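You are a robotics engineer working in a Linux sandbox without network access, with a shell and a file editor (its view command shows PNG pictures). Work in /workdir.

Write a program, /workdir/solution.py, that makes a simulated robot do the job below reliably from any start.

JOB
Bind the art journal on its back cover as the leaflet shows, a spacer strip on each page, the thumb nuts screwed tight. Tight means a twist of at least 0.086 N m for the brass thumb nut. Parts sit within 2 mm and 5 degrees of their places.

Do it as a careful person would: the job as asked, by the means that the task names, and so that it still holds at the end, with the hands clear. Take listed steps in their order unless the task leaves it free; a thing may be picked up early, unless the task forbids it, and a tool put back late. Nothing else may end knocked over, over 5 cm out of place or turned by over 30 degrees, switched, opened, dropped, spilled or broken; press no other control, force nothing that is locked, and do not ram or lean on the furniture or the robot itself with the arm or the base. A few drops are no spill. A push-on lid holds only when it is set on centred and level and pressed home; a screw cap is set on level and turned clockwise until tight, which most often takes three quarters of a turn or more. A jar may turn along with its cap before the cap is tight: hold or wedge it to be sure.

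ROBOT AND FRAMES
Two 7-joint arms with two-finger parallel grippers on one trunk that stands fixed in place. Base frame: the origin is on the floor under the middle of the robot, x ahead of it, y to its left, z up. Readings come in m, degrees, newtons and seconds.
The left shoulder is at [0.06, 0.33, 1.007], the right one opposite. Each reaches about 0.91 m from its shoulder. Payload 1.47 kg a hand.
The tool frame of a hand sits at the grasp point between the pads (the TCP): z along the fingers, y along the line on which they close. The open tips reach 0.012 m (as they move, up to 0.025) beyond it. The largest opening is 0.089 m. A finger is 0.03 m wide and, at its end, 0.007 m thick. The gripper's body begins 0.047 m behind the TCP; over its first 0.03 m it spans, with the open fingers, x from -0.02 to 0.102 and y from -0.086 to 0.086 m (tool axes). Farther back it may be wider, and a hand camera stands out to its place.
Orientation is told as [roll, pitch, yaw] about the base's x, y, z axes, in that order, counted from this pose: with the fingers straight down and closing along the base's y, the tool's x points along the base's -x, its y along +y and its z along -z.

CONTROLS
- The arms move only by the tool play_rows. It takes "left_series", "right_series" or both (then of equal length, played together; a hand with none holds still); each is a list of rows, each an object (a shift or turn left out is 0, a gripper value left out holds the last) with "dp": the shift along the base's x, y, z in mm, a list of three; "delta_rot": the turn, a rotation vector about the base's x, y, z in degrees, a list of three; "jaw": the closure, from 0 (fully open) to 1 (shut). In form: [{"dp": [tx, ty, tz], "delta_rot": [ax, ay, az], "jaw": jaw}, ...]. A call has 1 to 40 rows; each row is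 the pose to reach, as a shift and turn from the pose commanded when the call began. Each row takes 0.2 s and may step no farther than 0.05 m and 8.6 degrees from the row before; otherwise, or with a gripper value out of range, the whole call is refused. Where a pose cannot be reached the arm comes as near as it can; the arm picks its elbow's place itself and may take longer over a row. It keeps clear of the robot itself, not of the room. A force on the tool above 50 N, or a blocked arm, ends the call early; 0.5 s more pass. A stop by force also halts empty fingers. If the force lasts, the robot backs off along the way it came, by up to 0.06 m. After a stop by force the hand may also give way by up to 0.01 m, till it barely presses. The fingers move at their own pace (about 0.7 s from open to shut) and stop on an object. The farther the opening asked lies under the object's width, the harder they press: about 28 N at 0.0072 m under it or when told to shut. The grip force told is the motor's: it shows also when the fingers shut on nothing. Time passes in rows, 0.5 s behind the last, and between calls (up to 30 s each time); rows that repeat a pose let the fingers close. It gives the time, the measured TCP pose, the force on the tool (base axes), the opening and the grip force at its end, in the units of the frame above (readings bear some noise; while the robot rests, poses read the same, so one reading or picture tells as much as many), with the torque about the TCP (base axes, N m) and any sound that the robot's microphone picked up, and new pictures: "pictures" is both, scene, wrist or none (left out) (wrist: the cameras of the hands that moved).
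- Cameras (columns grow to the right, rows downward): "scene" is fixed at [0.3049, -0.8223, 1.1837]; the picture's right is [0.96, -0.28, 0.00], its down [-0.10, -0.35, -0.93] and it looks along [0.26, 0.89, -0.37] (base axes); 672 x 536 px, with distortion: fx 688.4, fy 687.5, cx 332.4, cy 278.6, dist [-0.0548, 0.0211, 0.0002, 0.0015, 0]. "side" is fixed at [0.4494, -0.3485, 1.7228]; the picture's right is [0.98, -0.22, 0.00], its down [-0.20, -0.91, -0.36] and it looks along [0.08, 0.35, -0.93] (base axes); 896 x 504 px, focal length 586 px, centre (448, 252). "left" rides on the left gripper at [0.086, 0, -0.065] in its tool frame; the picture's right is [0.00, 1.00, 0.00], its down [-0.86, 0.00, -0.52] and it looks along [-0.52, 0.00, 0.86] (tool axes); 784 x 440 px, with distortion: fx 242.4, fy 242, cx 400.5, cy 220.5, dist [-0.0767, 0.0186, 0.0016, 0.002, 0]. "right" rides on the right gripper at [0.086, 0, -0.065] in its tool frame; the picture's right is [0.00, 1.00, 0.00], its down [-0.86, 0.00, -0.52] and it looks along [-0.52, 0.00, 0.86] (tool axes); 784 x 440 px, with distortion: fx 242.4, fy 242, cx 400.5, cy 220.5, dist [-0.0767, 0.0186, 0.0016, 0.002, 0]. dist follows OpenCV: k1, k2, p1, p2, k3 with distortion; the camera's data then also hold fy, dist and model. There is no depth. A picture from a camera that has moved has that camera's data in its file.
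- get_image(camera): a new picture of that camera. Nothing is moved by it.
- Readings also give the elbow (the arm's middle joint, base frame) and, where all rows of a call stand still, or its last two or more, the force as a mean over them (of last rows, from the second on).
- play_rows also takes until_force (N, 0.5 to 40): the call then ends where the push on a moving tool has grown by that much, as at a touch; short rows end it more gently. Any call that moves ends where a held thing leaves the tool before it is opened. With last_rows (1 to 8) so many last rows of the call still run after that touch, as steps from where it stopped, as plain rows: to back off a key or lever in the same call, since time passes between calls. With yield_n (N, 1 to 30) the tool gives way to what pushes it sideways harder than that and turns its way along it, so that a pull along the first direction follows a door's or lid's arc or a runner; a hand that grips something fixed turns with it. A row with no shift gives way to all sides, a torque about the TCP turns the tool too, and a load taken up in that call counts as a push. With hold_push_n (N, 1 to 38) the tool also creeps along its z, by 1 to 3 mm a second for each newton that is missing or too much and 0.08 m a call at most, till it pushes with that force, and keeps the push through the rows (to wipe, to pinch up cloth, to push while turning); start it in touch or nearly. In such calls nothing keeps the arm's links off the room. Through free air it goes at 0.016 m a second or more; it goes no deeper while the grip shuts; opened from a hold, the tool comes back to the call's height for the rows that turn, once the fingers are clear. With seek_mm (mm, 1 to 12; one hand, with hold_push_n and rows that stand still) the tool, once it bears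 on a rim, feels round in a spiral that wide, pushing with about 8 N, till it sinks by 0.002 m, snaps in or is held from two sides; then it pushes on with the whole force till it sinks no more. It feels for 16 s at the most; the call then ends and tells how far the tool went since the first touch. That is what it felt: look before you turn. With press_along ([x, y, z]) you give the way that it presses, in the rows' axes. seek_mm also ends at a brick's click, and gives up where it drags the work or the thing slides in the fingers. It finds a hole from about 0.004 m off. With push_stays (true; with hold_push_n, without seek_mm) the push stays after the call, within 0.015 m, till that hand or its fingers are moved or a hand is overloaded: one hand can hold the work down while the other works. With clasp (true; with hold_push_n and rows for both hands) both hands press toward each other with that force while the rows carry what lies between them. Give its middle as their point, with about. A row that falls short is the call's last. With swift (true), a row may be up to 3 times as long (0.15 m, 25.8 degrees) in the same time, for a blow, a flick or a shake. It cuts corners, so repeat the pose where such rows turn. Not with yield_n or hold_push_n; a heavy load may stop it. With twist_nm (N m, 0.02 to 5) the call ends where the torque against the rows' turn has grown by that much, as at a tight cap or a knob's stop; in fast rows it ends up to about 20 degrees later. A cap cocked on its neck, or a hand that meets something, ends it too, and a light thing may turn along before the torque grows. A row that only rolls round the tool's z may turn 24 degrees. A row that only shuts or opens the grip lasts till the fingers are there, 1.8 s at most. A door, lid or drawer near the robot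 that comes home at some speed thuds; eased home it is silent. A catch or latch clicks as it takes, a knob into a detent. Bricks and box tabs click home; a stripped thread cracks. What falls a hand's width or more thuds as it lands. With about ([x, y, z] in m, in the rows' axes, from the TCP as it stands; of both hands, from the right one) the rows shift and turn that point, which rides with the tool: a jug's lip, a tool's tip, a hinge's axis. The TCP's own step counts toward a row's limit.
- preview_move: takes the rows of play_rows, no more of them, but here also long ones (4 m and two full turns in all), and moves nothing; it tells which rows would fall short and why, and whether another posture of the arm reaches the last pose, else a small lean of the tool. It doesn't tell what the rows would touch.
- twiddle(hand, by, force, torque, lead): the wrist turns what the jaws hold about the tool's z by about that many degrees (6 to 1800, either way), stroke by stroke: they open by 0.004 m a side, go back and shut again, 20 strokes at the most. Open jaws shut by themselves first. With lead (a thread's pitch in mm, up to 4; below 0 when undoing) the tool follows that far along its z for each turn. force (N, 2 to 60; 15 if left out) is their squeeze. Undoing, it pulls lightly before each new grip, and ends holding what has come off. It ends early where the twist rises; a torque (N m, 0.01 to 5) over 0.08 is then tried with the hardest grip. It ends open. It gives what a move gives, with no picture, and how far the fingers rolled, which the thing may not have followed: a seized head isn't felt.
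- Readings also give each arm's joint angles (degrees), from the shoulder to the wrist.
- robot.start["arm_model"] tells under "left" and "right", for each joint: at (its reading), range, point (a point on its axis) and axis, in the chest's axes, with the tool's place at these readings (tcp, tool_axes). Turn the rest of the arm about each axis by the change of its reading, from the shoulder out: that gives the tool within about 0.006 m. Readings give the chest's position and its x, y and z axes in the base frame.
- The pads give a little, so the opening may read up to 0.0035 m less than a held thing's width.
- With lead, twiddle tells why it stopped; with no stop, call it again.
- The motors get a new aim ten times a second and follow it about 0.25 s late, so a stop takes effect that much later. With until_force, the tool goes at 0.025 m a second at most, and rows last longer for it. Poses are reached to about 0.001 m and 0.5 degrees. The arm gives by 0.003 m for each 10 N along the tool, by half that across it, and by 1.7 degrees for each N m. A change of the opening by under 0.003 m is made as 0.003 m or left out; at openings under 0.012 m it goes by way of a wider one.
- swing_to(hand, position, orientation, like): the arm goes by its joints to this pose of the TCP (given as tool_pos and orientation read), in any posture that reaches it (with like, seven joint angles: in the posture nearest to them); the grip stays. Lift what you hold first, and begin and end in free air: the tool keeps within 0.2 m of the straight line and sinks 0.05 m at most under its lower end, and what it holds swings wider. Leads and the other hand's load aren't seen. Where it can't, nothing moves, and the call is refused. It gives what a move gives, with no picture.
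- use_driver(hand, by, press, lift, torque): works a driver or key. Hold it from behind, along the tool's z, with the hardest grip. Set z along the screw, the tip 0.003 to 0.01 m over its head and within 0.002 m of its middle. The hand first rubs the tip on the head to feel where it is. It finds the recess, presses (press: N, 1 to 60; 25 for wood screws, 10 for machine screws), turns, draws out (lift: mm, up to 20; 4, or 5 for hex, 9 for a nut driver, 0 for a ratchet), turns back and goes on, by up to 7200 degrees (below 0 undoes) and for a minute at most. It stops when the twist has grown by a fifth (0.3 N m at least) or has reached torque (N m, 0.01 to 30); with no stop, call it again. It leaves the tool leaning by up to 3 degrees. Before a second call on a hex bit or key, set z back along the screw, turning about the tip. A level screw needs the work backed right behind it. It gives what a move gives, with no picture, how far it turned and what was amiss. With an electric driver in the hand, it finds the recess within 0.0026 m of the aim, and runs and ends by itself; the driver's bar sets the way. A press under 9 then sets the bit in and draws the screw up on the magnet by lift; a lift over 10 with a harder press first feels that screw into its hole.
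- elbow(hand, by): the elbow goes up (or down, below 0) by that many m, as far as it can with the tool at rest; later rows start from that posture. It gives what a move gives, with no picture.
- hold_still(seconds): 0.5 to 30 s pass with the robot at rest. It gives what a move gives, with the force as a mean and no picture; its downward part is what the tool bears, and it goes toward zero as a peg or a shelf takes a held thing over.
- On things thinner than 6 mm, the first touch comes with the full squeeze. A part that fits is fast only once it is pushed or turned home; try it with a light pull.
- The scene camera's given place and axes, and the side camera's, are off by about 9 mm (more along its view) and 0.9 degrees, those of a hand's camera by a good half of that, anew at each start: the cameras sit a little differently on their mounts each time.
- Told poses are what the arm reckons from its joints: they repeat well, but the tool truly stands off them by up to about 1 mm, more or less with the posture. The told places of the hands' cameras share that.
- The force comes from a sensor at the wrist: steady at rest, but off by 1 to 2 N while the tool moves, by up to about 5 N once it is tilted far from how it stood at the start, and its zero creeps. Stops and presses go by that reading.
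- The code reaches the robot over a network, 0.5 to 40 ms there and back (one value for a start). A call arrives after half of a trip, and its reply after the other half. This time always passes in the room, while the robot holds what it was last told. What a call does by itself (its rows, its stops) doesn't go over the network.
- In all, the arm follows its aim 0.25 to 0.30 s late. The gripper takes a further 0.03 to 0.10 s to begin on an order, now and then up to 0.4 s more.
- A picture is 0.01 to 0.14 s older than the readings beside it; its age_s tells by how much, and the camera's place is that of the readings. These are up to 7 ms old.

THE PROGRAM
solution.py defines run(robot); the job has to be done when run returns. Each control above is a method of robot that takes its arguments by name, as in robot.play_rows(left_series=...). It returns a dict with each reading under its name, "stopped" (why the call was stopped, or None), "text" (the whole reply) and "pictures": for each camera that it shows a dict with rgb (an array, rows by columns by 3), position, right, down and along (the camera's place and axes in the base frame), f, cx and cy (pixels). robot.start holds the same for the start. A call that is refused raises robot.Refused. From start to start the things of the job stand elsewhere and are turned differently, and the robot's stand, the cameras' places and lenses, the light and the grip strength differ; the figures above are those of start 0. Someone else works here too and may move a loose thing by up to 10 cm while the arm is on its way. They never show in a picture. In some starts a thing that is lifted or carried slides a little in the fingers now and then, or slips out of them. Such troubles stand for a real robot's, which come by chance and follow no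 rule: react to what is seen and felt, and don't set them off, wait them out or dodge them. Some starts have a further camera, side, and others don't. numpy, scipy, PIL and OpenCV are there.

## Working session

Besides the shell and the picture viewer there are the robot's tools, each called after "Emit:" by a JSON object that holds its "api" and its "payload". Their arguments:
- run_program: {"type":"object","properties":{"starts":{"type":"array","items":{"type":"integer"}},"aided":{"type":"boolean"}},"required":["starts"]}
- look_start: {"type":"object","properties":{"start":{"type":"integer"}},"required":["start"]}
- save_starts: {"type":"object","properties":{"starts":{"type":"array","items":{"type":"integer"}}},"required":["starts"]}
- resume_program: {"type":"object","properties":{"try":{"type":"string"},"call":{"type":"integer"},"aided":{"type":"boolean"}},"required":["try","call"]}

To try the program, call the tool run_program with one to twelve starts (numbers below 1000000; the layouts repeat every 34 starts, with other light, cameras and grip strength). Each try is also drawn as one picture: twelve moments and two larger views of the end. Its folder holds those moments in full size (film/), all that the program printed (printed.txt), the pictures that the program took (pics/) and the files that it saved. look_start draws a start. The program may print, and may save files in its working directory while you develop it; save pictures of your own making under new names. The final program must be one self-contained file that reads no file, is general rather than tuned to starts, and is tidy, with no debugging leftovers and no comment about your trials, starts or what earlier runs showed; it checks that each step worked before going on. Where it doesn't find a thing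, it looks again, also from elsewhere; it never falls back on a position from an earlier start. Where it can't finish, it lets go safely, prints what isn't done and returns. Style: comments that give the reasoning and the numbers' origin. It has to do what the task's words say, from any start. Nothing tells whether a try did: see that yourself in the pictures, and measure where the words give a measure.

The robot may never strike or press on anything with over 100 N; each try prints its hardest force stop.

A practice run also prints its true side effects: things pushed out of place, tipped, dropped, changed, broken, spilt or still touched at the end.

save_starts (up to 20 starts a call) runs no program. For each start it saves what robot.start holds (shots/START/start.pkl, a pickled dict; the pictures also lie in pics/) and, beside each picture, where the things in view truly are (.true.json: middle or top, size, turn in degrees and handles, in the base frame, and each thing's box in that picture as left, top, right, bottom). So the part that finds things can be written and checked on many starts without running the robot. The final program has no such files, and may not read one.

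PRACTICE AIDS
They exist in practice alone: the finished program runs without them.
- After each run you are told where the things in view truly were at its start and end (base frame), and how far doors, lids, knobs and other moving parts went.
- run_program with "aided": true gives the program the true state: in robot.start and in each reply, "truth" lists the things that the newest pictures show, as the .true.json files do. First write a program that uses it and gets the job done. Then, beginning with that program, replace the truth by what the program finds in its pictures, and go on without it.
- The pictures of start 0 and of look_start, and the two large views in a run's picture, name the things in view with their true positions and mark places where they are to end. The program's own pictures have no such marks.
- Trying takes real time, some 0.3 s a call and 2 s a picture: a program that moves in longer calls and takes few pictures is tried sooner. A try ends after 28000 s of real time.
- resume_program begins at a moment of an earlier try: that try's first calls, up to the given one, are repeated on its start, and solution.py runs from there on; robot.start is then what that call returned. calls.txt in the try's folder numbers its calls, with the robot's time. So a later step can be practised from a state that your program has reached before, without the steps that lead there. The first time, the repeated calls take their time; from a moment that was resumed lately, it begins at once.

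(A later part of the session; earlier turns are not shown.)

```bash
cd /workdir && cat src/head.py src/geometry.py src/kit.py src/gripper.py
```

```text
from collections import namedtuple
from functools import cache, cached_property
from itertools import combinations, product

import cv2
import numpy as np
from scipy.ndimage import binary_fill_holes
from scipy.optimize import least_squares
from scipy.spatial.transform import Rotation as Rot
# ---------------------------------------------------------------------------------------------
# Poses are 4 x 4 matrices in the base frame; lengths in m, angles in degrees.
# ---------------------------------------------------------------------------------------------
X, Y, Z = np.eye(3)


def unit(v):
    return v / np.linalg.norm(v, axis=-1, keepdims=True)


def wrap(degrees):
    return (degrees + 180.0) % 360.0 - 180.0


def azimuth(v):
    return np.degrees(np.arctan2(v[..., 1], v[..., 0]))


def ramp(value, zero, one):
    return np.clip((value - zero) / (one - zero), 0.0, 1.0)


def shift(*xyz):
    pose = np.eye(4)
    pose[:3, 3] = np.ravel(xyz)
    return pose


def turn(axis, degrees=1.0):
    pose = np.eye(4)
    pose[:3, :3] = cv2.Rodrigues(np.radians(np.multiply(axis, float(degrees))))[0]
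    return pose


def turn_between(start, end):
    return Rot.from_matrix(end[:3, :3] @ start[:3, :3].T).as_rotvec(degrees=True)


def apply(pose, points):
    return points @ pose[:3, :3].T + pose[:3, 3]


def invert(pose):
    return np.linalg.inv(pose)


def tilt(pose):
    return np.degrees(np.arccos(np.clip(pose[2, 2], -1, 1)))


def level(pose):
    return shift(pose[:3, 3]) @ turn(Z, azimuth(pose[:3, 0]))


def distance(a, b):
    return np.linalg.norm(a[:3, 3] - b[:3, 3])


def circle(radius, z, count=48):
    angles = np.linspace(0, 2 * np.pi, count, endpoint=False)
    return np.c_[radius * np.cos(angles), radius * np.sin(angles), np.full(count, z)]


def corners_of(length, width, height, is_round=False):
    if is_round:
        return np.r_[circle(width / 2, height), circle(width / 2, 0)]
    return np.array(list(product((-0.5, 0.5), (-0.5, 0.5), (0, 1)))) * (length, width, height)
# ---------------------------------------------------------------------------------------------
# The kit. Sizes are the parts' own, in m. A part's frame sits at the middle of its underside,
# x along its length, y toward the spine, z up; `spine` is how far its holes lie off the middle.
# A tint is (log red/green, log blue/green, log green) against the pale board in the same picture,
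# which cancels light and colour cast; the bounds are drawn halfway to the next colour on the table.
# ---------------------------------------------------------------------------------------------
Kind = namedtuple("Kind", "name length width thick spine tint round")
BACK = Kind("back cover", 0.126, 0.058, 0.003, 0.019, ((-0.44, -0.13), (0.38, 0.95), (-4, -0.7)), False)
FRONT = BACK._replace(name="front cover")
BLUE = Kind("blue page", 0.120, 0.055, 0.0023, 0.0185, ((-3, -0.42), (0.35, 3), (-3, 1)), False)
YELLOW = BLUE._replace(name="yellow page", tint=((-0.25, 0.28), (-6, -0.55), (-1.6, 1)))
GREEN = BLUE._replace(name="green page", tint=((-3, -0.25), (-0.9, -0.05), (-3, 1)))
PINK = BLUE._replace(name="pink page", tint=((0.24, 3), (0.28, 3), (-3, 1)))
STRIP = Kind("spacer strip", 0.120, 0.015, 0.003, 0.0, ((0.09, 0.32), (-0.25, 0.13), (-2.2, -0.15)), False)
WASHER = Kind("washer", 0.019, 0.019, 0.003, 0.0, ((-0.26, -0.06), (0.13, 0.44), (-1.3, 1)), True)
NUT = Kind("thumb nut", 0.018, 0.018, 0.010, 0.0, ((-0.2, 0.8), (-3, -0.33), (-3, 1)), True)
PAGES = (BLUE, YELLOW, GREEN, PINK)
GOLD = ((-0.2, 0.2), (-3, -0.33), (-3, 1))     # a nut's top; its wall mirrors the reddish wood
PALE = ((-0.09, 0.085), (-0.12, 0.13), (-1.2, 0.4))   # the boards, as against the orange table

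# The leaflet's steps 2 to 12, from the back cover up.
STEPS = (BLUE, STRIP, YELLOW, STRIP, GREEN, STRIP, PINK, STRIP, FRONT, WASHER, WASHER, NUT, NUT)

HOLE = 0.006          # the holes' diameter; the posts are 5 mm thick and 3.2 mm at the tip
POSTS = (-0.042, 0.042)
POST_TOP = 0.038      # above the back cover's underside
SHOULDER = 0.0295     # here the thin threaded tip ends in a flat step
NUT_SINKS = 0.003     # a nut slips this far over the tip before its thread begins
PITCH = 0.0008
ART = 0.003           # the collage on a page and the dome on a nut stand this much higher at most
REST = 0.008          # the parts and the back cover lie this high above the board, on small rests
BOARD = 0.009         # the board's thickness
LEAFLET = (0.420, 0.297)   # A3
# ---------------------------------------------------------------------------------------------
# The hands. A hand's pose is thought of as the bearing of its camera from the TCP (0 is away
# from the robot) with the fingers straight down, followed by a lean about a level axis.
# ---------------------------------------------------------------------------------------------
WIDEST = 0.089
DOWN = turn(X, 180)          # fingers down, camera at bearing 0
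TOLD_ZERO = turn(Y, 180)     # the pose that orientations are told from


def tip_length(opening):
    """How far the fingertips reach beyond the TCP (found by touch): they swing on a linkage."""
    return np.interp(opening, [0, 0.018, 0.036, 0.055, 0.071, 0.089], [0.0245, 0.0254, 0.0247, 0.0222, 0.0187, 0.0124])


def hand_bodies(opening):
    """Corners of the convex bodies that a hand's own camera sees, in the tool frame: pads, links, palm."""
    tip, half = tip_length(opening), opening / 2
    pad = [(x, half + y, tip - z) for x in (-0.015, 0.015) for y, z in ((0, 0), (0.006, 0), (0, 0.038), (0.012, 0.038))]
    link = [(x, y, z) for x in (-0.014, 0.014)
            for y, z in ((half + 0.004, tip - 0.035), (half + 0.022, tip - 0.040), (0.012, -0.065), (0.066 + 0.45 * half, -0.065))]
    palm = [(x * wide, y, z) for x in (-1, 1) for y in (-0.055, 0.055) for wide, z in ((0.026, -0.047), (0.031, -0.07))]
    return [np.array(body) * (1, side, 1) for body in (pad, link) for side in (1, -1)] + [np.array(palm)]


@cache
def hand_points(opening):
    """Points about 5 mm apart on those bodies, on the camera, on the box at the hand's back and on the wrist."""
    boxes = [((0.070, 0.104), (-0.015, 0.015), (-0.047, -0.082)), ((-0.063, -0.03), (-0.02, 0.02), (-0.075, -0.115))]
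    points = np.vstack([np.linspace(a, b, 2 + int(np.linalg.norm(a - b) / 0.005))
                        for body in hand_bodies(opening) + [np.array(list(product(*box))) for box in boxes]
                        for a, b in combinations(body, 2) if np.sum(abs(a - b) > 1e-6) <= 2])
    wrist = [circle(0.045, z, 16) for z in np.linspace(-0.10, -0.28, 7)]
    return np.vstack([points[np.unique(np.round(points / 0.003), axis=0, return_index=True)[1]], *wrist])


def hand_pose(position, bearing, lean=(0, 0, 0)):
    return shift(position) @ turn(lean) @ turn(Z, bearing) @ DOWN


def bearing_and_lean(pose):
    normal = np.cross(-Z, pose[:3, 2])
    lean = normal / max(np.linalg.norm(normal), 1e-9) * (180 - tilt(pose))
    return azimuth((turn(-lean) @ pose)[:3, 0]), lean


def glide(start, end, bearing=None, step=0.04):
    """Poses along the straight way, `step` m and 8 degrees apart at most (a row may take 50 mm and 8.6).

    The camera never swings through bearing 180, where the last joint has its stop.
    """
    (from_bearing, from_lean), (to_bearing, to_lean) = bearing_and_lean(start), bearing_and_lean(end)
    a = np.r_[start[:3, 3], from_bearing if bearing is None else bearing, from_lean]
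    b = np.r_[end[:3, 3], to_bearing, to_lean]
    count = max(np.linalg.norm((b - a)[:3]) / step, (abs(b[3] - a[3]) + np.linalg.norm((b - a)[4:])) / 8, 1)
    return [hand_pose(v[:3], v[3], v[4:]) for v in np.linspace(a, b, int(np.ceil(count)) + 1)[1:]]


class Hand:
    def __init__(self, robot, name):
        self.robot, self.name, self.reading = robot, name, robot.start
        self.side = 1 if name == "left" else -1
        arm = robot.start["arm_model"][name]
        shoulder, elbow, wrist = (np.array(arm["point"][joint]) for joint in (0, 3, 4))
        self.shoulder = shoulder + robot.start["chest position"]
        self.arm_length = np.linalg.norm(elbow - shoulder) + np.linalg.norm(wrist - elbow)
        along = self.measured[:3, 2]
        self.wrist_behind = (arm["tcp"] - wrist) @ along
        self.wrist_beside = np.linalg.norm(np.cross(arm["tcp"] - wrist, along))
        self.aim, self.readings_taken = self.measured, 1
        wound = self.side * self.read("joint angles")[6]   # tells from which side the camera came to face the robot
        self.bearing = wound + wrap(bearing_and_lean(self.aim)[0] - wound)
        self.opening = WIDEST
        self.mount = np.zeros(6)
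        # Out of the other arm's way: at shoulder height, a forearm ahead and a little outward.
        self.parking = hand_pose(self.shoulder + (0.33, 0.06 * self.side, 0), -90 * self.side)

    def read(self, key):
        return np.array(self.reading[f"{self.name}_{key}"])

    @property
    def measured(self):
        pose = shift(self.read("tool_pos"))
        pose[:3, :3] = Rot.from_euler("xyz", self.read("orientation"), degrees=True).as_matrix()
        return pose @ TOLD_ZERO

    def spare_reach(self, pose):
        """By how many m the arm is longer than this pose needs; below 0 it falls short.

        The wrist joint can lie anywhere on a circle round the tool's axis. A pose with the camera
        within 40 degrees of facing the shoulder is too near the last joint's stop and counts as out of reach.
        """
        outward = pose[:3, 3] - self.shoulder
        bearing = bearing_and_lean(pose)[0]
        if abs(bearing - azimuth(outward)) > 140 or abs(bearing) > 170:
            return -1.0
        along = outward @ pose[:3, 2] - self.wrist_behind
        across = np.linalg.norm(np.cross(outward, pose[:3, 2])) - self.wrist_beside
        return self.arm_length - np.hypot(along, across)

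    def play(self, poses, opening=None, **options):
        """Go through the poses, a row each. Returns why the arm was stopped, or None."""
        for first in range(0, len(poses), 40):
            chunk = poses[first:first + 40]
            rows = [{"dp": list(1000 * (pose[:3, 3] - self.aim[:3, 3])), "delta_rot": list(turn_between(self.aim, pose))}
                    for pose in chunk]
            if opening is not None:
                self.opening = min(opening, WIDEST)
                rows[0]["jaw"] = 1 - self.opening / WIDEST
            self.reading = self.robot.play_rows(**{f"{self.name}_series": rows}, **options)
            stopped = self.reading["stopped"]
            self.follow(chunk, stopped or "hold_push_n" in options)
            if stopped:
                return stopped
        return None

    def follow(self, poses, diverted):
        """Keep track of the commanded pose, which the rows count from and no reading tells.

        A move ends some 0.4 mm off it at random, so readings are averaged in; where the robot
        itself has changed the aim, the average starts anew.
        """
        measured = self.measured
        off, turned = measured[:3, 3] - poses[-1][:3, 3], turn_between(poses[-1], measured)
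        astray = diverted or np.linalg.norm(off) > 0.0025 or np.linalg.norm(turned) > 1.5
        self.readings_taken = 1 if astray else min(self.readings_taken + 1, 8)
        self.aim = turn(turned / self.readings_taken) @ poses[-1]
        self.aim[:3, 3] = poses[-1][:3, 3] + off / self.readings_taken
        for pose in poses + [self.aim]:
            self.bearing += wrap(bearing_and_lean(pose)[0] - self.bearing)

    def move(self, pose, opening=None, step=0.04, **options):
        return self.play(glide(self.aim, pose, self.bearing, step), opening, **options)

    def rise(self, by, **options):
        return self.move(shift(0, 0, by) @ self.aim, **options)

    def sink(self, pose, force):
        """Go down to a pose until something is touched, slowly enough to stop within a mm. Returns the height left."""
        self.move(pose, step=0.0015, until_force=force)
        return self.measured[2, 3] - pose[2, 3]

    def rub(self):
        """From a touch, circle outward to 1.4 mm, the play of a hole on a post's tip, while pressing
        down by 2.5 mm. A slight twisting, out of step with the circles, lines up two holes."""
        poses = []
        for row, part in enumerate(np.linspace(0, 1, 36)):
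            radius, angle = 0.0003 + 0.0011 * part, row * 2 * np.pi / 7
            poses.append(shift(self.aim[:3, 3] + (radius * np.cos(angle), radius * np.sin(angle), 0.001 - 0.0035 * part))
                         @ turn(Z, 0.35 * np.sin(1.45 * row)) @ shift(-self.aim[:3, 3]) @ self.aim)
        self.play(poses, until_force=8)

    def set_jaws(self, opening):
        """Open or shut on the spot; 0 grips with the full 28 N."""
        return self.play([self.aim] * 2, opening)

    def view(self, picture):
        return View(picture, [apply(self.measured, body) for body in hand_bodies(self.read("gripper_width"))], self.mount)

    def look(self):
        """A picture with the arm at rest: pictures are older than the pose told with them."""
        self.reading = self.robot.hold_still(seconds=0.5)
        return self.view(self.robot.get_image(camera=self.name)["pictures"][self.name])
```

```bash
cd /workdir && cat src/camera.py src/vision.py
```

```text
BOARD_TINT = (0.23, -0.46, 5.0)   # the board's own tint, before a camera's cast and exposure


def mean_seen(values):
    values = np.ravel(values)
    return np.nanmean(values) if np.isfinite(values).any() else np.nan


class View:
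    """One picture, the place of the camera that took it, and the convex bodies of the hand that hide part of it."""

    def __init__(self, picture, bodies=(), mount=np.zeros(6)):
        self.rgb = picture["rgb"]
        self.focal = np.array([picture["f"], picture.get("fy") or picture["f"]])
        self.centre = np.array([picture["cx"], picture["cy"]])
        self.dist = np.array(picture.get("dist") if picture.get("dist") is not None else np.zeros(5), float)
        self.origin = np.array(picture["position"], float)
        self.axes = Rot.from_matrix(np.transpose([picture[k] for k in ("right", "down", "along")])).as_matrix()
        self.bodies, self.alike = bodies, {}
        self.remount(mount)

    def remount(self, mount):
        """Correct the camera's pose by a shift and a rotation vector in its own axes."""
        self.origin = self.origin + self.axes @ mount[:3]
        self.axes = self.axes @ Rot.from_rotvec(mount[3:]).as_matrix()
        hidden = np.zeros(self.rgb.shape[:2], np.uint8)
        for corners in self.bodies:
            cv2.fillConvexPoly(hidden, cv2.convexHull(self.project(corners).round().astype(np.int32)), 1)
        self.hidden = cv2.dilate(hidden, np.ones((3, 3), np.uint8))

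    def sample(self, image, pixels):
        """Values of an image of this view at pixels; NaN outside it and behind the hand."""
        u, v = pixels.astype(np.float32).transpose(2, 0, 1)
        values = cv2.remap(image, u, v, cv2.INTER_LINEAR)
        values[cv2.remap(self.hidden, u, v, cv2.INTER_NEAREST, borderValue=1) > 0] = np.nan
        return values

    @cached_property
    def colour(self):
        return cv2.GaussianBlur(self.rgb.astype(np.float32), (0, 0), 0.6)

    @cached_property
    def tint(self):
        red, green, blue = np.log(self.colour + 4).transpose(2, 0, 1)
        tint = np.dstack([red - green, blue - green, green])
        some, board = tint[::3, ::3].reshape(-1, 3), np.array(BOARD_TINT)
        for spread in (0.13, 0.08, 0.06):
            alike = some[np.hypot(some[:, 0] - board[0], (some[:, 1] - board[1]) / 1.5) < spread]
            if len(alike) > 50:
                board = np.median(alike[alike[:, 2] >= np.percentile(alike[:, 2], 70)], axis=0)
        return tint - board.astype(np.float32)

    def likeness(self, bounds):
        """0 to 1 for each pixel: does its tint lie within these (softened) bounds?"""
        if bounds not in self.alike:
            alike = np.ones(self.hidden.shape, np.float32)
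            for channel, (low, high) in zip(self.tint.transpose(2, 0, 1), bounds):
                for bound, inward in ((low, 1), (high, -1)):
                    soft = inward * (0.025 + 0.12 * abs(bound))
                    alike *= ramp(channel, bound - soft, bound + soft)
            if bounds in (NUT.tint, GOLD):   # the highlight on brass has the colour of the lamp
                alike[binary_fill_holes(alike > 0.5) & (self.tint[..., 2] > 0)] = 1.0
            self.alike[bounds] = alike
        return self.alike[bounds]

    def share(self, bounds, points):
        """How much of what shows at these points has this tint; NaN if none of them shows."""
        return mean_seen(self.sample(self.likeness(bounds), self.project(points)[None]))

    def project(self, points):
        local = (points - self.origin) @ self.axes
        xy = np.clip(local[..., :2] / np.maximum(local[..., 2:], 1e-4), -4.0, 4.0)
        x, y = xy[..., 0], xy[..., 1]
        k1, k2, p1, p2, k3 = self.dist
        r2 = x * x + y * y
        gain = 1 + r2 * (k1 + r2 * (k2 + r2 * k3))
        return np.stack([x * gain + 2 * p1 * x * y + p2 * (r2 + 2 * x * x),
                         y * gain + 2 * p2 * x * y + p1 * (r2 + 2 * y * y)], -1) * self.focal + self.centre

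    def rays(self, pixels):
        """Unit rays through pixels, in the camera's own axes."""
        flat = cv2.undistortPointsIter(((pixels - self.centre) / self.focal)[:, None], np.eye(3), self.dist,
                                       None, None, (cv2.TERM_CRITERIA_COUNT, 30, 0))[:, 0]
        return unit(np.c_[flat, np.ones(len(flat))])


def calibrate(views):
    """Find how a hand camera really sits on its mount, from pictures of the still scene.

    Two rays to the same spot of texture must meet; the mount is chosen so that they do. Returns
    the mount's correction and the spots' places, or None if the pictures do not settle it.
    """
    sift = cv2.SIFT_create(contrastThreshold=0.015, enable_precise_upscale=True)
    features = []
    for view in views:
        spots, marks = sift.detectAndCompute(cv2.cvtColor(view.rgb, cv2.COLOR_RGB2GRAY), 1 - view.hidden)
        features.append((view.rays(np.array([s.pt for s in spots])), marks))
    pairs = [(i, j, features[i][0][best.queryIdx], features[j][0][best.trainIdx])
             for i in range(len(views)) for j in range(i)
             for best, second in cv2.BFMatcher().knnMatch(features[i][1], features[j][1], k=2)
             if best.distance < 0.7 * second.distance]
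    first, second, ray1, ray2 = map(np.array, zip(*pairs))
    origins, axes = np.array([v.origin for v in views]), np.array([v.axes for v in views])

    def meet(mount):
        origin, frame = origins + axes @ mount[:3], axes @ Rot.from_rotvec(mount[3:]).as_matrix()
        a, b = np.einsum("nij,nj->ni", frame[first], ray1), np.einsum("nij,nj->ni", frame[second], ray2)
        base, normal = origin[second] - origin[first], np.cross(a, b)
        sine = np.linalg.norm(normal, axis=1) + 1e-9
        far1, far2 = ((np.cross(base, r) * normal).sum(1) / sine ** 2 for r in (b, a))
        miss = (base * normal).sum(1) / sine / np.hypot(far1, far2) * views[0].focal[0]
        sound = (np.minimum(far1, far2) > 0.08) & (np.maximum(far1, far2) < 1.5) & (sine > 0.05)
        return miss, sound, origin[first] + a * far1[:, None]

    mount = np.zeros(6)
    for pixels in (6.0, 1.5, 0.5):
        miss, sound, _ = meet(mount)
        keep = sound & (abs(miss) < 3 * pixels)
        fit = least_squares(lambda m: meet(m)[0][keep], mount, loss="cauchy", f_scale=pixels, x_scale=0.002)
        mount = fit.x
    miss, sound, places = meet(mount)
    keep = sound & (abs(miss) < 0.7)
    doubt = 0.4 * np.sqrt(np.diag(np.linalg.pinv(fit.jac.T @ fit.jac)))   # for rays good to 0.4 pixels
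    return (mount, places[keep]) if keep.sum() > 100 and doubt[:3].max() < 0.0006 else None
def plan_view(views, tints, plane, half, cell):
    """Lay the views over one another on a plane. For each tint: +1 where it shows, -1 where not, 0 unseen."""
    xs, ys = (np.arange(-int(h / cell), int(h / cell) + 1) * cell for h in half)
    points = apply(plane, np.dstack([*np.meshgrid(xs, ys), np.zeros((len(ys), len(xs)))]))
    total, weights = np.zeros((len(tints), len(ys), len(xs)), np.float32), 1e-9
    for view in views:
        pixels, sight = view.project(points), view.origin - points
        shown = np.array([view.sample(view.likeness(tint), pixels) for tint in tints])
        # A view counts by the pixels that it spends on a cell.
        weight = ~np.isnan(shown[0]) * view.focal[0] ** 2 * abs(sight @ plane[:3, 2]) / np.linalg.norm(sight, axis=2) ** 3
        total += (2 * np.nan_to_num(shown) - 1) * weight
        weights = weights + weight
    return (total / weights).astype(np.float32), points


def stencil(kind, degrees, cell):
    """Weights that sum to +1/2 over a part's outline and to -1/2 over a band around it."""
    band = max(0.004, 2 * cell)
    gap = kind.thick / 4   # seen at a slant, a thick part covers more than its footprint
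    steps = int((np.hypot(kind.length, kind.width) / 2 + 2 * band) / cell)
    x, y = np.meshgrid(*[np.arange(-steps, steps + 1) * cell] * 2)
    if kind.round:
        outside = np.hypot(x, y) - kind.width / 2
    else:
        c, s = np.cos(np.radians(degrees)), np.sin(np.radians(degrees))
        outside = np.maximum(abs(c * x + s * y) - kind.length / 2, abs(c * y - s * x) - kind.width / 2)
    inner, near, far = (ramp(outside, limit + cell / 2, limit - cell / 2) for limit in (0, gap, gap + band))
    around = far - near
    return (inner / inner.sum() - around / around.sum()).astype(np.float32) / 2


def search(views, kind, centre, half, swing=90, cell=0.001, count=1):
    """The best places for a part in the plane of pose `centre`, within `half` (m, along its x and y)
    and `swing` degrees of it, as (score, pose), the best first. An empty board scores 0, a perfect match 1."""
    to_top = shift(0, 0, kind.thick * (0.5 if kind is NUT else 1.0))
    margin = np.hypot(kind.length, kind.width) / 2 + 0.005
    (shown,), points = plan_view(views, [kind.tint], centre @ to_top, np.add(half, margin), cell)
    angles = [0.0] if kind.round else np.arange(-swing, swing + 1, 3.0)
    best, angle = np.full(shown.shape, -1.0), np.zeros(shown.shape)
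    for degrees in angles:
        score = cv2.filter2D(shown, -1, stencil(kind, degrees, cell), borderType=cv2.BORDER_CONSTANT)
        angle[score > best] = degrees
        best = np.maximum(best, score)
    local = apply(invert(centre), points)
    best[(abs(local[..., :2]) > np.add(half, cell)).any(axis=2)] = -1.0
    found = []
    for _ in range(count):
        spot = np.unravel_index(np.argmax(best), best.shape)
        pose = centre @ shift(*local[spot][:2], 0) @ turn(Z, angle[spot])
        found.append((best[spot], pose))
        apart = abs(apply(invert(pose), points)[..., :2])
        best[(apart < 0.9 * np.array([kind.length, kind.width])).all(axis=2)] = -1.0
    return found


def edges_of(kind, pose, view, hole=False):
    """Points on the edges that a part shows to this view (in the part's frame), the edges' outward
    normals in the picture, and on which of the part's four sides each point lies."""
    corners = corners_of(kind.length, kind.width, kind.thick, kind.round)
    local = (apply(pose, corners) - view.origin) @ view.axes
    hull = corners[cv2.convexHull((1000 * local[:, :2] / local[:, 2:]).astype(np.float32), returnPoints=False)[:, 0]]
    segments = list(zip(hull, np.roll(hull, -1, axis=0)))
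    if kind is WASHER:   # the near rim of its top, and its hole, lie inside the silhouette
        eye, top = apply(invert(pose), view.origin), circle(kind.width / 2, kind.thick)
        segments += [(b, a) for a, b in zip(top, np.roll(top, -1, axis=0))
                     if unit(a[:2]) @ (eye - a)[:2] * kind.thick > 0.0012 * np.linalg.norm(eye)]
        if hole:
            rim = circle(HOLE / 2, kind.thick, 24)
            segments += list(zip(rim, np.roll(rim, -1, axis=0)))
    points, ahead = [], []
    for a, b in segments:
        length = np.linalg.norm(b - a)
        steps = max(30 if length > 0.014 else 1, round(length / 0.0015))   # a strip's short ends must count too
        points += [a + (b - a) * (i + 0.5) / steps for i in range(steps)]
        ahead += [(b - a) / length * 1e-4] * steps
    points = np.array(points)
    along = unit(view.project(apply(pose, points + ahead)) - view.project(apply(pose, points)))
    sides = np.round(azimuth(points / (kind.length, kind.width, 1)) / 90) % 4
    return points, np.c_[along[:, 1], -along[:, 0]], sides


def sharpness(inner, outer):
    """The step in colour across an edge, as a share of the brightness there."""
    return np.linalg.norm(outer - inner, axis=-1) / ((inner + outer).mean(axis=-1) / 2 + 30)


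def best_on_edges(view, kind, poses, handicaps, hole=False):
    """Of these neighbouring poses, the one whose edges lie on the sharpest steps of colour, side by side."""
    points, normals, sides = edges_of(kind, poses[np.argmin(handicaps)], view, hole)
    pixels = view.project(np.einsum("nij,mj->nmi", poses[:, :3, :3], points) + poses[:, None, :3, 3])
    sharp = np.nan_to_num(sharpness(*(view.sample(view.colour, pixels + k * normals) for k in (-0.7, 0.7))), nan=0.02)
    score = np.mean([(sharp / (sharp + 0.12))[:, sides == side].mean(axis=1) for side in range(4)], axis=0)
    return poses[np.argmax(score - handicaps)]


def edge_offsets(view, kind, pixels, normals, window):
    """How far out along each normal the part's edge lies (pixels), and how clear it is (0 to 1; NaN unseen).

    The edge is the steepest change of colour, preferring one where the part's own hue ends.
    """
    steps = np.arange(-window - 3, window + 3.01, 0.5)
    line = pixels[:, None] + normals[:, None] * steps[:, None]
    colour, alike = view.sample(view.colour, line), view.sample(view.likeness(kind.tint), line)
    seen = ~np.isnan(alike[:, abs(steps) <= 1.5]).any(axis=1)
    span = len(steps) - 12

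    def at(values, k):
        return values[:, 6 + k:6 + k + span]

    slope = np.nan_to_num(np.linalg.norm(at(colour, 1) - at(colour, -1), axis=2))
    slope /= np.nan_to_num(colour).mean(axis=(1, 2))[:, None] + 30
    ends = np.clip(sum(np.nan_to_num(at(alike, -k) - at(alike, k)) for k in (3, 4, 5, 6)) / 4, 0, 1)
    peak = (slope >= np.roll(slope, 1, axis=1)) & (slope > np.roll(slope, -1, axis=1))
    peak[:, [0, -1]] = False
    score = peak * slope / (slope + 0.08) * (0.25 + ends) * np.exp(-0.5 * (steps[6:-6] / (1.2 * window)) ** 2)
    rows, best = np.arange(len(pixels)), score.argmax(axis=1).clip(1, span - 2)
    before, top, after = (slope[rows, best + k] for k in (-1, 0, 1))
    offset = steps[6 + best] + 0.25 * np.clip((after - before) / np.maximum(2 * top - before - after, 1e-6), -1, 1)
    clear = peak[rows, best] * ramp(top, 0.02, 0.06) * (0.6 + 0.4 * ramp(ends[rows, best], 0.1, 0.5))
    return offset, np.where(seen, clear, np.nan)


Fit = namedtuple("Fit", "pose support seen doubt bias")


def fit_outline(views, kind, pose, slack, windows=(7, 5, 3, 2, 1.5), hole=False):
    """Lay a part's outline on its edges in the views. `slack` is how far the pose may be off:
    along its own x, y, z (m) and about them (degrees). A seventh unknown takes up the fraction of a
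    pixel by which blur moves all edges outward or inward."""
    def moved(x):
        return pose @ shift(x[:3]) @ turn(x[3:6])

    slack = np.r_[slack, 0.15]
    x, nudges = np.zeros(7), np.diag([1e-4] * 3 + [0.1] * 3 + [0])[:6]
    for window in windows:
        slopes, offsets, clear, sides = [], [], [], []
        for view in views:
            points, normals, side = edges_of(kind, moved(x), view, hole)
            pixels = view.project(apply(moved(x), points))
            offset, weight = edge_offsets(view, kind, pixels + x[6] * normals, normals, window)
            slopes.append(np.transpose([((view.project(apply(moved(x + n), points)) - pixels) * normals).sum(1) / n.max()
                                        for n in nudges] + [np.ones(len(points))]))
            offsets.append(offset)
            clear.append(weight)
            sides.append(side)
        slopes, offsets, clear, sides = map(np.concatenate, (slopes, offsets, clear, sides))
        step = np.zeros(7)
        for width in np.linspace(1.0, 0.4, 6) * window:
            # Neighbouring points share their errors, so each counts as good to 1.5 pixels only.
            weight = np.nan_to_num(clear) / (1 + ((offsets - slopes @ step) / width) ** 2) ** 2 / 1.5 ** 2
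            normal = slopes.T @ (slopes * weight[:, None]) + np.diag(slack ** -2.0)
            step = np.linalg.solve(normal, slopes.T @ (weight * offsets) - x / slack ** 2)
        x = x + step
    agree = clear * (abs(offsets - slopes @ step) < 0.8)
    seen = [agree[(sides == side) & ~np.isnan(agree)] for side in range(4)]
    support = np.array([a.mean() if len(a) >= 5 else np.nan for a in seen])
    return Fit(moved(x), support, np.mean(~np.isnan(agree)), np.sqrt(np.diag(np.linalg.inv(normal)))[:6], x[6])


def spine_side(views, kind, pose):
    """The pose or its half turn, whichever has the holes (on the back cover: the posts) where they show."""
    def evidence(pose):
        if kind is BACK:
            shafts = np.array([(x, kind.spine, z) for x in POSTS for z in np.linspace(0.008, POST_TOP, 15)])
            return mean_seen([view.share(NUT.tint, apply(pose, shafts)) for view in views])
        return mean_seen([np.median(sharpness(*(view.sample(view.colour, view.project(apply(pose, ring))[None]) for ring in rings)))
                          for view in views for x in POSTS
                          for rings in [[circle(r * HOLE, kind.thick, 16) + (x, kind.spine, 0) for r in (0.25, 0.75)]]])

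    other = pose @ turn(Z, 180)
    return other if kind.spine and evidence(other) > evidence(pose) + 0.2 else pose


def is_sure(fit):
    """Three sides of a part at least show an edge where the fitted outline runs."""
    return np.sum(fit.support > 0.45) >= min(3, np.isfinite(fit.support).sum()) >= 2


def see_held(view, grip, pose):
    """Where a part is between the pads. They fix it crosswise, but it may slide and tip between them."""
    kind, pivot = grip.kind, shift(grip.offset, 0, 0)
    grid = np.array(list(product(np.arange(-0.012, 0.0121, 0.0005), [0] if kind.round else np.arange(-8, 8.1),
                                 np.arange(-0.006, 0.0061, 0.001))))
    poses = np.array([pose @ pivot @ shift(x, 0, z) @ turn(Y, tip) @ invert(pivot) for x, tip, z in grid])
    # One view can hardly tell along from down for a small part; of the two, down is the likelier slide.
    pose = best_on_edges(view, kind, poses, 0.04 * np.linalg.norm(grid / (0.004, 8, 0.008), axis=1), hole=True)
    return fit_outline([view], kind, pose, (0.0007, 0.0005, 0.001, 1, 1, 1), (2.5, 2, 1.5), hole=True)


def see_stacked(view, kind, pose, slack):
    """Where a sheet lies on the book, if within 3 mm sideways and `slack` in height of the pose."""
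    aside = np.arange(-0.003, 0.0031, 0.0005)
    grid = np.array(list(product(aside, aside, np.linspace(-slack, slack, 5), (-1, 0, 1))))
    poses = np.array([pose @ shift(x, y, z) @ turn(Z, yaw) for x, y, z, yaw in grid])
    pose = best_on_edges(view, kind, poses, 0.02 * np.linalg.norm(grid / (0.003, 0.003, slack, 2), axis=1))
    return fit_outline([view], kind, pose, (0.001, 0.001, slack / 2, 0.7, 0.3, 1), (2.5, 2, 1.5))


def see_near(views, kind, pose, half, drops):
    """Fits for the likeliest places of a part within `half` (m) of a pose, on planes these `drops` below it."""
    swing = 9 if half < 0.01 else 90
    hits = [hit for drop in drops for hit in search(views, kind, shift(0, 0, -drop) @ level(pose), (half, half), swing, count=3)]
    for score, place in sorted(hits, key=lambda hit: -hit[0])[:5]:
        if score > 0.25:
            yield fit_outline(views, kind, place, (0.003, 0.003, 0.003, 0.5, 0.5, 2))
```

```bash
cd /workdir && cat src/survey.py src/room.py src/plan.py
```

```text
# ---------------------------------------------------------------------------------------------
# Finding the things. `bench` is a level frame under the back cover's middle, x away from the robot.
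# ---------------------------------------------------------------------------------------------
def find_bench(views):
    """The bench, to a few cm, from far-off views; None if they do not show it.

    The four pages show in the same place in all views only on the plane in which they lie. The
    back cover is the plate on that plane that is navy all over; the front one bears a label.
    """
    def pages_at(height):   # looked for in all that the arms can reach in front of the robot
        shown, points = plan_view(views, [page.tint for page in PAGES], shift(0.65, 0, height), (0.40, 0.70), 0.006)
        scores = [cv2.blur(s, (11, 11)) for s in shown]
        return sum(s.max() for s in scores), [points.reshape(-1, 3)[s.argmax()] for s in scores]

    height = max(np.arange(0.60, 0.96, 0.02), key=lambda h: pages_at(h)[0])
    height = max(height + np.arange(-0.015, 0.016, 0.005), key=lambda h: pages_at(h)[0])
    pages, places = pages_at(height)
    middle = shift(np.mean(places, axis=0) - BLUE.thick * Z) @ turn(Z, -90)
    score, pose = search(views, BACK, middle, (0.30, 0.20), swing=45, cell=0.004)[0]
    return pose @ turn(Z, 90) if pages > 0 and score > 0.2 else None


def find_level(spots, bench):
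    """The height of the pages' undersides: most of the texture near the bench is the art on them."""
    heights = spots[(abs(apply(invert(bench), spots)) < (0.15, 0.35, 0.06)).all(axis=1), 2]
    alike = abs(heights - heights[:, None]) < 0.003
    return np.median(heights[alike[alike.sum(axis=1).argmax()]]) - BLUE.thick


def find_leaflet(spots, bench):
    """The middle of the leaflet's lower edge (x across it, y up it, z out of it), or None: most
    of the textured spots above and behind the board lie on its plane."""
    local = apply(invert(bench), spots)
    spots = spots[(local[:, 2] > 0.02) & (local[:, 0] > 0) & (np.linalg.norm(local, axis=1) < 0.5)]
    if len(spots) < 30:
        return None
    threes = spots[np.random.default_rng(0).integers(len(spots), size=(300, 3))]
    normals = np.cross(threes[:, 1] - threes[:, 0], threes[:, 2] - threes[:, 0])
    on = abs(spots @ normals.T - (threes[:, 0] * normals).sum(1)) < 0.003 * np.linalg.norm(normals, axis=1)
    spots = spots[on[:, on.sum(0).argmax()]]
    normal = np.linalg.svd(spots - spots.mean(0), full_matrices=False)[2][2]
    normal *= np.sign(normal[2])
    across = unit(np.cross(Z, normal))
    pose = shift(spots.mean(0))
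    pose[:3, :3] = np.transpose([across, np.cross(normal, across), normal])
    # Its margins are blank, so it is taken to stand as nearly behind the book as the print allows.
    printed, half = apply(invert(pose), spots)[:, 0], LEAFLET[0] / 2
    middle = np.clip((invert(pose) @ bench)[0, 3], np.percentile(printed, 99) - half, np.percentile(printed, 1) + half)
    return pose @ shift(middle, (bench[2, 3] - REST - pose[2, 3]) / pose[2, 1], 0)


def covers(kind, pose, point, margin=0.0):
    return (abs(apply(invert(pose), point)[:2]) < (kind.length / 2 + margin, kind.width / 2 + margin)).all()


def find_parts(views, kind, bench, others, half=(0.42, 0.25)):
    """All parts of a kind that lie flat on the rests, the board or the table, as (score, pose), the
    best first. `others` are parts known to be there, whose art must not be mistaken for one."""
    least = {STRIP: 0.5, WASHER: 0.5, NUT: 0.55}.get(kind, 0.3)   # between a part's score and the best of the clutter
    found = [hit for drop in ((REST, REST + BOARD) if kind is NUT else (0.0,))
             for hit in search(views, kind, bench @ shift(0, 0, -drop) @ turn(Z, -90), half, cell=0.002, count=12)]
    parts = []
    for score, pose in sorted(found, key=lambda hit: -hit[0]):
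        taken = [(part.kind, part.pose) for part in others] + [(kind, known) for _, known in parts]
        if score < least or any(covers(*known, pose[:3, 3], 0.004) for known in taken):
            continue
        top = apply(pose, circle(0.005, kind.thick))
        if kind is not NUT or mean_seen([view.share(GOLD, top) for view in views]) > 0.3:
            parts.append((score, pose))
    return parts


class Part:
    def __init__(self, kind, pose):
        self.kind, self.pose = kind, pose
        self.home = pose   # where it lay at first, on its rests
# ---------------------------------------------------------------------------------------------
# What the hands must keep clear of.
# ---------------------------------------------------------------------------------------------
def body_of(kind):
    """The corners of the space that a part takes up, in its own frame."""
    return corners_of(kind.length, kind.width, kind.thick + (ART if kind in (*PAGES, NUT) else 0), kind.round)


def fixtures_of(part):
    """The bodies that stay where a part lay: the rests under it, or the back cover's brackets and posts."""
    if part.kind is BACK:
        posts = [corners_of(HOLE, HOLE, POST_TOP, True) + (x, BACK.spine, 0) for x in POSTS]
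        return [apply(part.pose, body) for body in posts + [corners_of(0.136, 0.068, 0.006)]]
    if part.kind is NUT:
        return []
    if part.kind is WASHER:   # a pedestal with a pin through the hole
        return [apply(part.home, corners_of(0.012, 0.012, WASHER.thick, True))]
    apart, length, width = (0.054, 0.010, 0.011) if part.kind is STRIP else (0.0305, 0.008, 0.030)
    return [apply(part.home, corners_of(length, width, 0) + (x, 0, 0)) for x in (-apart, apart)]


class Room:
    """A map of heights round the bench, the leaflet that leans behind it, and the wall behind that."""
    HALF, CELL = np.array([0.40, 0.60]), 0.001

    def __init__(self, views, bench, leaflet):
        self.bench, self.leaflet = bench, leaflet
        self.level = bench[2, 3]
        # The leaflet's top comes no nearer to the wall than this, so the wall is taken to begin there.
        self.wall = (invert(bench) @ leaflet @ shift(0, LEAFLET[1], 0))[0, 3] + 0.04
        (pale,), _ = plan_view(views, [PALE], bench @ shift(0, 0, -REST), self.HALF, 2 * self.CELL)
        pale = cv2.morphologyEx(cv2.resize(pale, None, fx=2, fy=2), cv2.MORPH_OPEN, np.ones((9, 9), np.uint8))
        self.ground = np.where(pale < 0, self.level - REST - BOARD, self.level - REST).astype(np.float32)
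        for outline in cv2.findContours((pale > 0).astype(np.uint8), cv2.RETR_EXTERNAL, cv2.CHAIN_APPROX_SIMPLE)[0]:
            board = cv2.boxPoints(cv2.minAreaRect(outline))   # a board goes on under the parts that hide it
            cv2.fillConvexPoly(self.ground, board.round().astype(np.int32), self.level - REST)

    def cells(self, points):
        cells = np.round((apply(invert(self.bench), points)[:, :2] + self.HALF) / self.CELL)
        return np.clip(cells, 0, 2 * self.HALF / self.CELL).astype(np.int32)

    def heights(self, parts, without, margin):
        """The map with the parts and fixtures on it, all grown sideways by a margin."""
        bodies = [apply(part.pose, body_of(part.kind)) for part in parts if part is not without]
        heights = self.ground.copy()
        for body in sorted(bodies + [b for part in parts for b in fixtures_of(part)], key=lambda b: b[:, 2].max()):
            cv2.fillConvexPoly(heights, cv2.convexHull(self.cells(body)), float(body[:, 2].max()))
        return cv2.dilate(heights, cv2.getStructuringElement(cv2.MORPH_ELLIPSE, [2 * round(margin / self.CELL) + 1] * 2))

    def headroom(self, heights, points):
        return (points[:, 2] - heights[tuple(self.cells(points).T[::-1])]).min()

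    def sideroom(self, points):
        """How far the points stay from the wall and from the leaflet, which has its stand behind it."""
        across, up, out = apply(invert(self.leaflet), points).T
        leaflet = np.max([abs(across) - LEAFLET[0] / 2, up - LEAFLET[1], out], axis=0)
        return min(leaflet.min(), self.wall - apply(invert(self.bench), points)[:, 0].max())

    def cruising(self, pose, points):
        """The pose, raised until these points of the tool pass over the posts with nuts on them."""
        return shift(0, 0, max(0.0, self.level + POST_TOP + 0.017 - apply(pose, points)[:, 2].min())) @ pose

    def way(self, hand, goal, points):
        """Poses at cruising height from over the hand to over the goal, drawn back from the leaflet if need be."""
        def drawn_back(pose):
            return shift(-self.bench[:3, 0] * max(0.0, (invert(self.bench) @ pose)[0, 3] + 0.05)) @ pose

        def rooms(poses):
            return [min(0.015, self.sideroom(apply(pose, points))) for pose in poses]

        start, end = self.cruising(hand.aim, points), self.cruising(goal, points)
        ways = []
        for stops in ([], [drawn_back(end)], [drawn_back(start)], [drawn_back(start), drawn_back(end)]):
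            legs = zip([start] + stops, stops + [end])
            ways.append([self.cruising(pose, points) for a, b in legs for pose in glide(a, b, hand.bearing if a is start else None)])
        return max(ways, key=lambda poses: round(min(rooms(poses)), 3))
# ---------------------------------------------------------------------------------------------
# Choosing a grasp. The pads pinch a part across its width. The far parts lie beyond the reach of
# an upright hand, so the hand may roll about the line on which it closes: the pads then stay flat
# on the part's edges, and the wrist comes some 5 mm nearer to the shoulder for each degree.
# ---------------------------------------------------------------------------------------------
APPROACH = 0.014   # the jaws come down this much wider than the part


class Grip:
    """A way to hold a kind of part: the point `spot` of the pads' lower edge lies under the point
    `offset` of the part's middle line, and the hand is rolled and pitched about it."""

    def __init__(self, kind, roll, spot=0.0, offset=0.0, pitch=0.0):
        self.kind, self.offset = kind, offset
        self.roll = roll
        spot -= 0.0003 * roll   # of a rolled pad, the low end does the holding
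        # The pads' lowest corner goes 7.8 mm under the part's top: a slide of 4 mm does not lose it
        # then, and the rests leave that much room. A rolled pad overlaps less, so it gets 1 mm more.
        corner = (0.015 + np.sign(roll) * spot) * abs(np.sin(np.radians(roll)))
        self.below = -0.002 if kind is NUT else 0.0078 - kind.thick + min(0.00004 * abs(roll), 0.001) - corner
        self.pose = (shift(offset, 0, -self.below) @ turn(X, pitch) @ turn(Y, -roll) @ DOWN
                     @ shift(-spot, 0, -tip_length(kind.width)))
        self.opening = kind.width + APPROACH
        # Leaning counts against a grip, the more so with the camera on the low side.
        self.handicap = max(roll, -1.5 * roll) + 1500 * abs(spot) + 500 * abs(offset) + 10 * abs(pitch)


@cache
def grips(kind):
    if kind.round:
        return [Grip(kind, roll, spot) for roll in range(-24, 25, 4) for spot in np.arange(-0.009, 0.01, 0.003)
                if abs(spot - 0.0003 * roll) < 0.0101]
    return [Grip(kind, roll, offset=offset) for roll in range(-12, 29, 4) for offset in np.arange(-0.03, 0.031, 0.01)]


def strain(hand, pose, room, opening):
    """How awkward it is to work at this pose from above, in degrees of lean; infinite if it cannot be done."""
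    points = hand_points(opening)
    spare = hand.spare_reach(room.cruising(pose, points))
    gap = room.sideroom(apply(pose, points)) if spare > 0.003 else 0.0
    if gap < 0.004:
        return np.inf
    twisted = abs(bearing_and_lean(pose)[0] + 90 * hand.side)   # the wrist is at ease with the camera facing inward
    return 6 * ramp(spare, 0.015, 0.003) + 30 * ramp(gap, 0.014, 0.004) + 0.03 * twisted


Grasp = namedtuple("Grasp", "hand grip facing seat")


def settle(room, heights, part, grip, facing):
    """The hand's pose for the grip, raised as far as the things around need it, and by how much."""
    pose = part.pose @ turn(Z, facing) @ grip.pose
    points = np.vstack([hand_points(grip.opening), hand_points(part.kind.width)])
    raised = max(0.0, 0.001 - room.headroom(heights, apply(pose, points)))
    return shift(0, 0, raised) @ pose, raised


def choose_grasp(hands, room, parts, part, seat, near):
    """The least awkward way to take the part and bring it to its seat, or None. `near` is the hand that is at work."""
    kind = part.kind
    facings = range(-180, 180, 15 if kind.round else 180)
    options = []
    for hand, grip in product(hands, grips(kind)):
        takes, sets = ({facing: strain(hand, pose @ turn(Z, facing) @ grip.pose, room, grip.opening) for facing in facings}
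                       for pose in (part.pose, seat))
        if kind is NUT:   # it has to be turned at once, clockwise
            sets = {facing: max(sets[wrap(facing - by)] for by in range(0, 61, 15)) for facing in facings}
        for facing in facings:
            seated = facing if kind.spine else min(sets, key=sets.get)
            cost = grip.handicap + takes[facing] + sets[seated] + (0 if hand is near else 6)
            if np.isfinite(cost):
                options.append((cost, Grasp(hand, grip, facing, seat @ turn(Z, seated - facing))))
    maps = [room.heights(parts, part, margin) for margin in (0.002, 0.005)]
    best, chosen = np.inf, None
    for cost, grasp in sorted(options, key=lambda option: option[0]):
        if cost > best:
            break
        needed, wished = (settle(room, heights, part, grasp.grip, grasp.facing)[1] for heights in maps)
        cost += 8000 * needed + 2000 * min(wished - needed, 0.006)
        if cost < best and kind.thick + grasp.grip.below - needed > 0.0007:
            best, chosen = cost, grasp
    return chosen


def choose_stroke(hand, room, nut):
    """The grip, the facing and the sweep (degrees) of the longest stroke that can turn a nut on its post."""
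    facings = np.arange(-180, 181, 10)
    best = (-np.inf,)
    for roll in range(-24, 25, 4):
        grip = Grip(NUT, roll)
        free = [np.isfinite(strain(hand, nut @ turn(Z, facing) @ grip.pose, room, NUT.width + 0.010)) for facing in facings]
        sweep = 0
        for facing, here, before in zip(facings[1:], free[1:], free):
            sweep = sweep + 10 if here and before else 0
            best = max(best, (min(sweep, 200) - 3 * abs(roll), grip, facing, min(sweep, 200)), key=lambda option: option[0])
    return best[1:]
```

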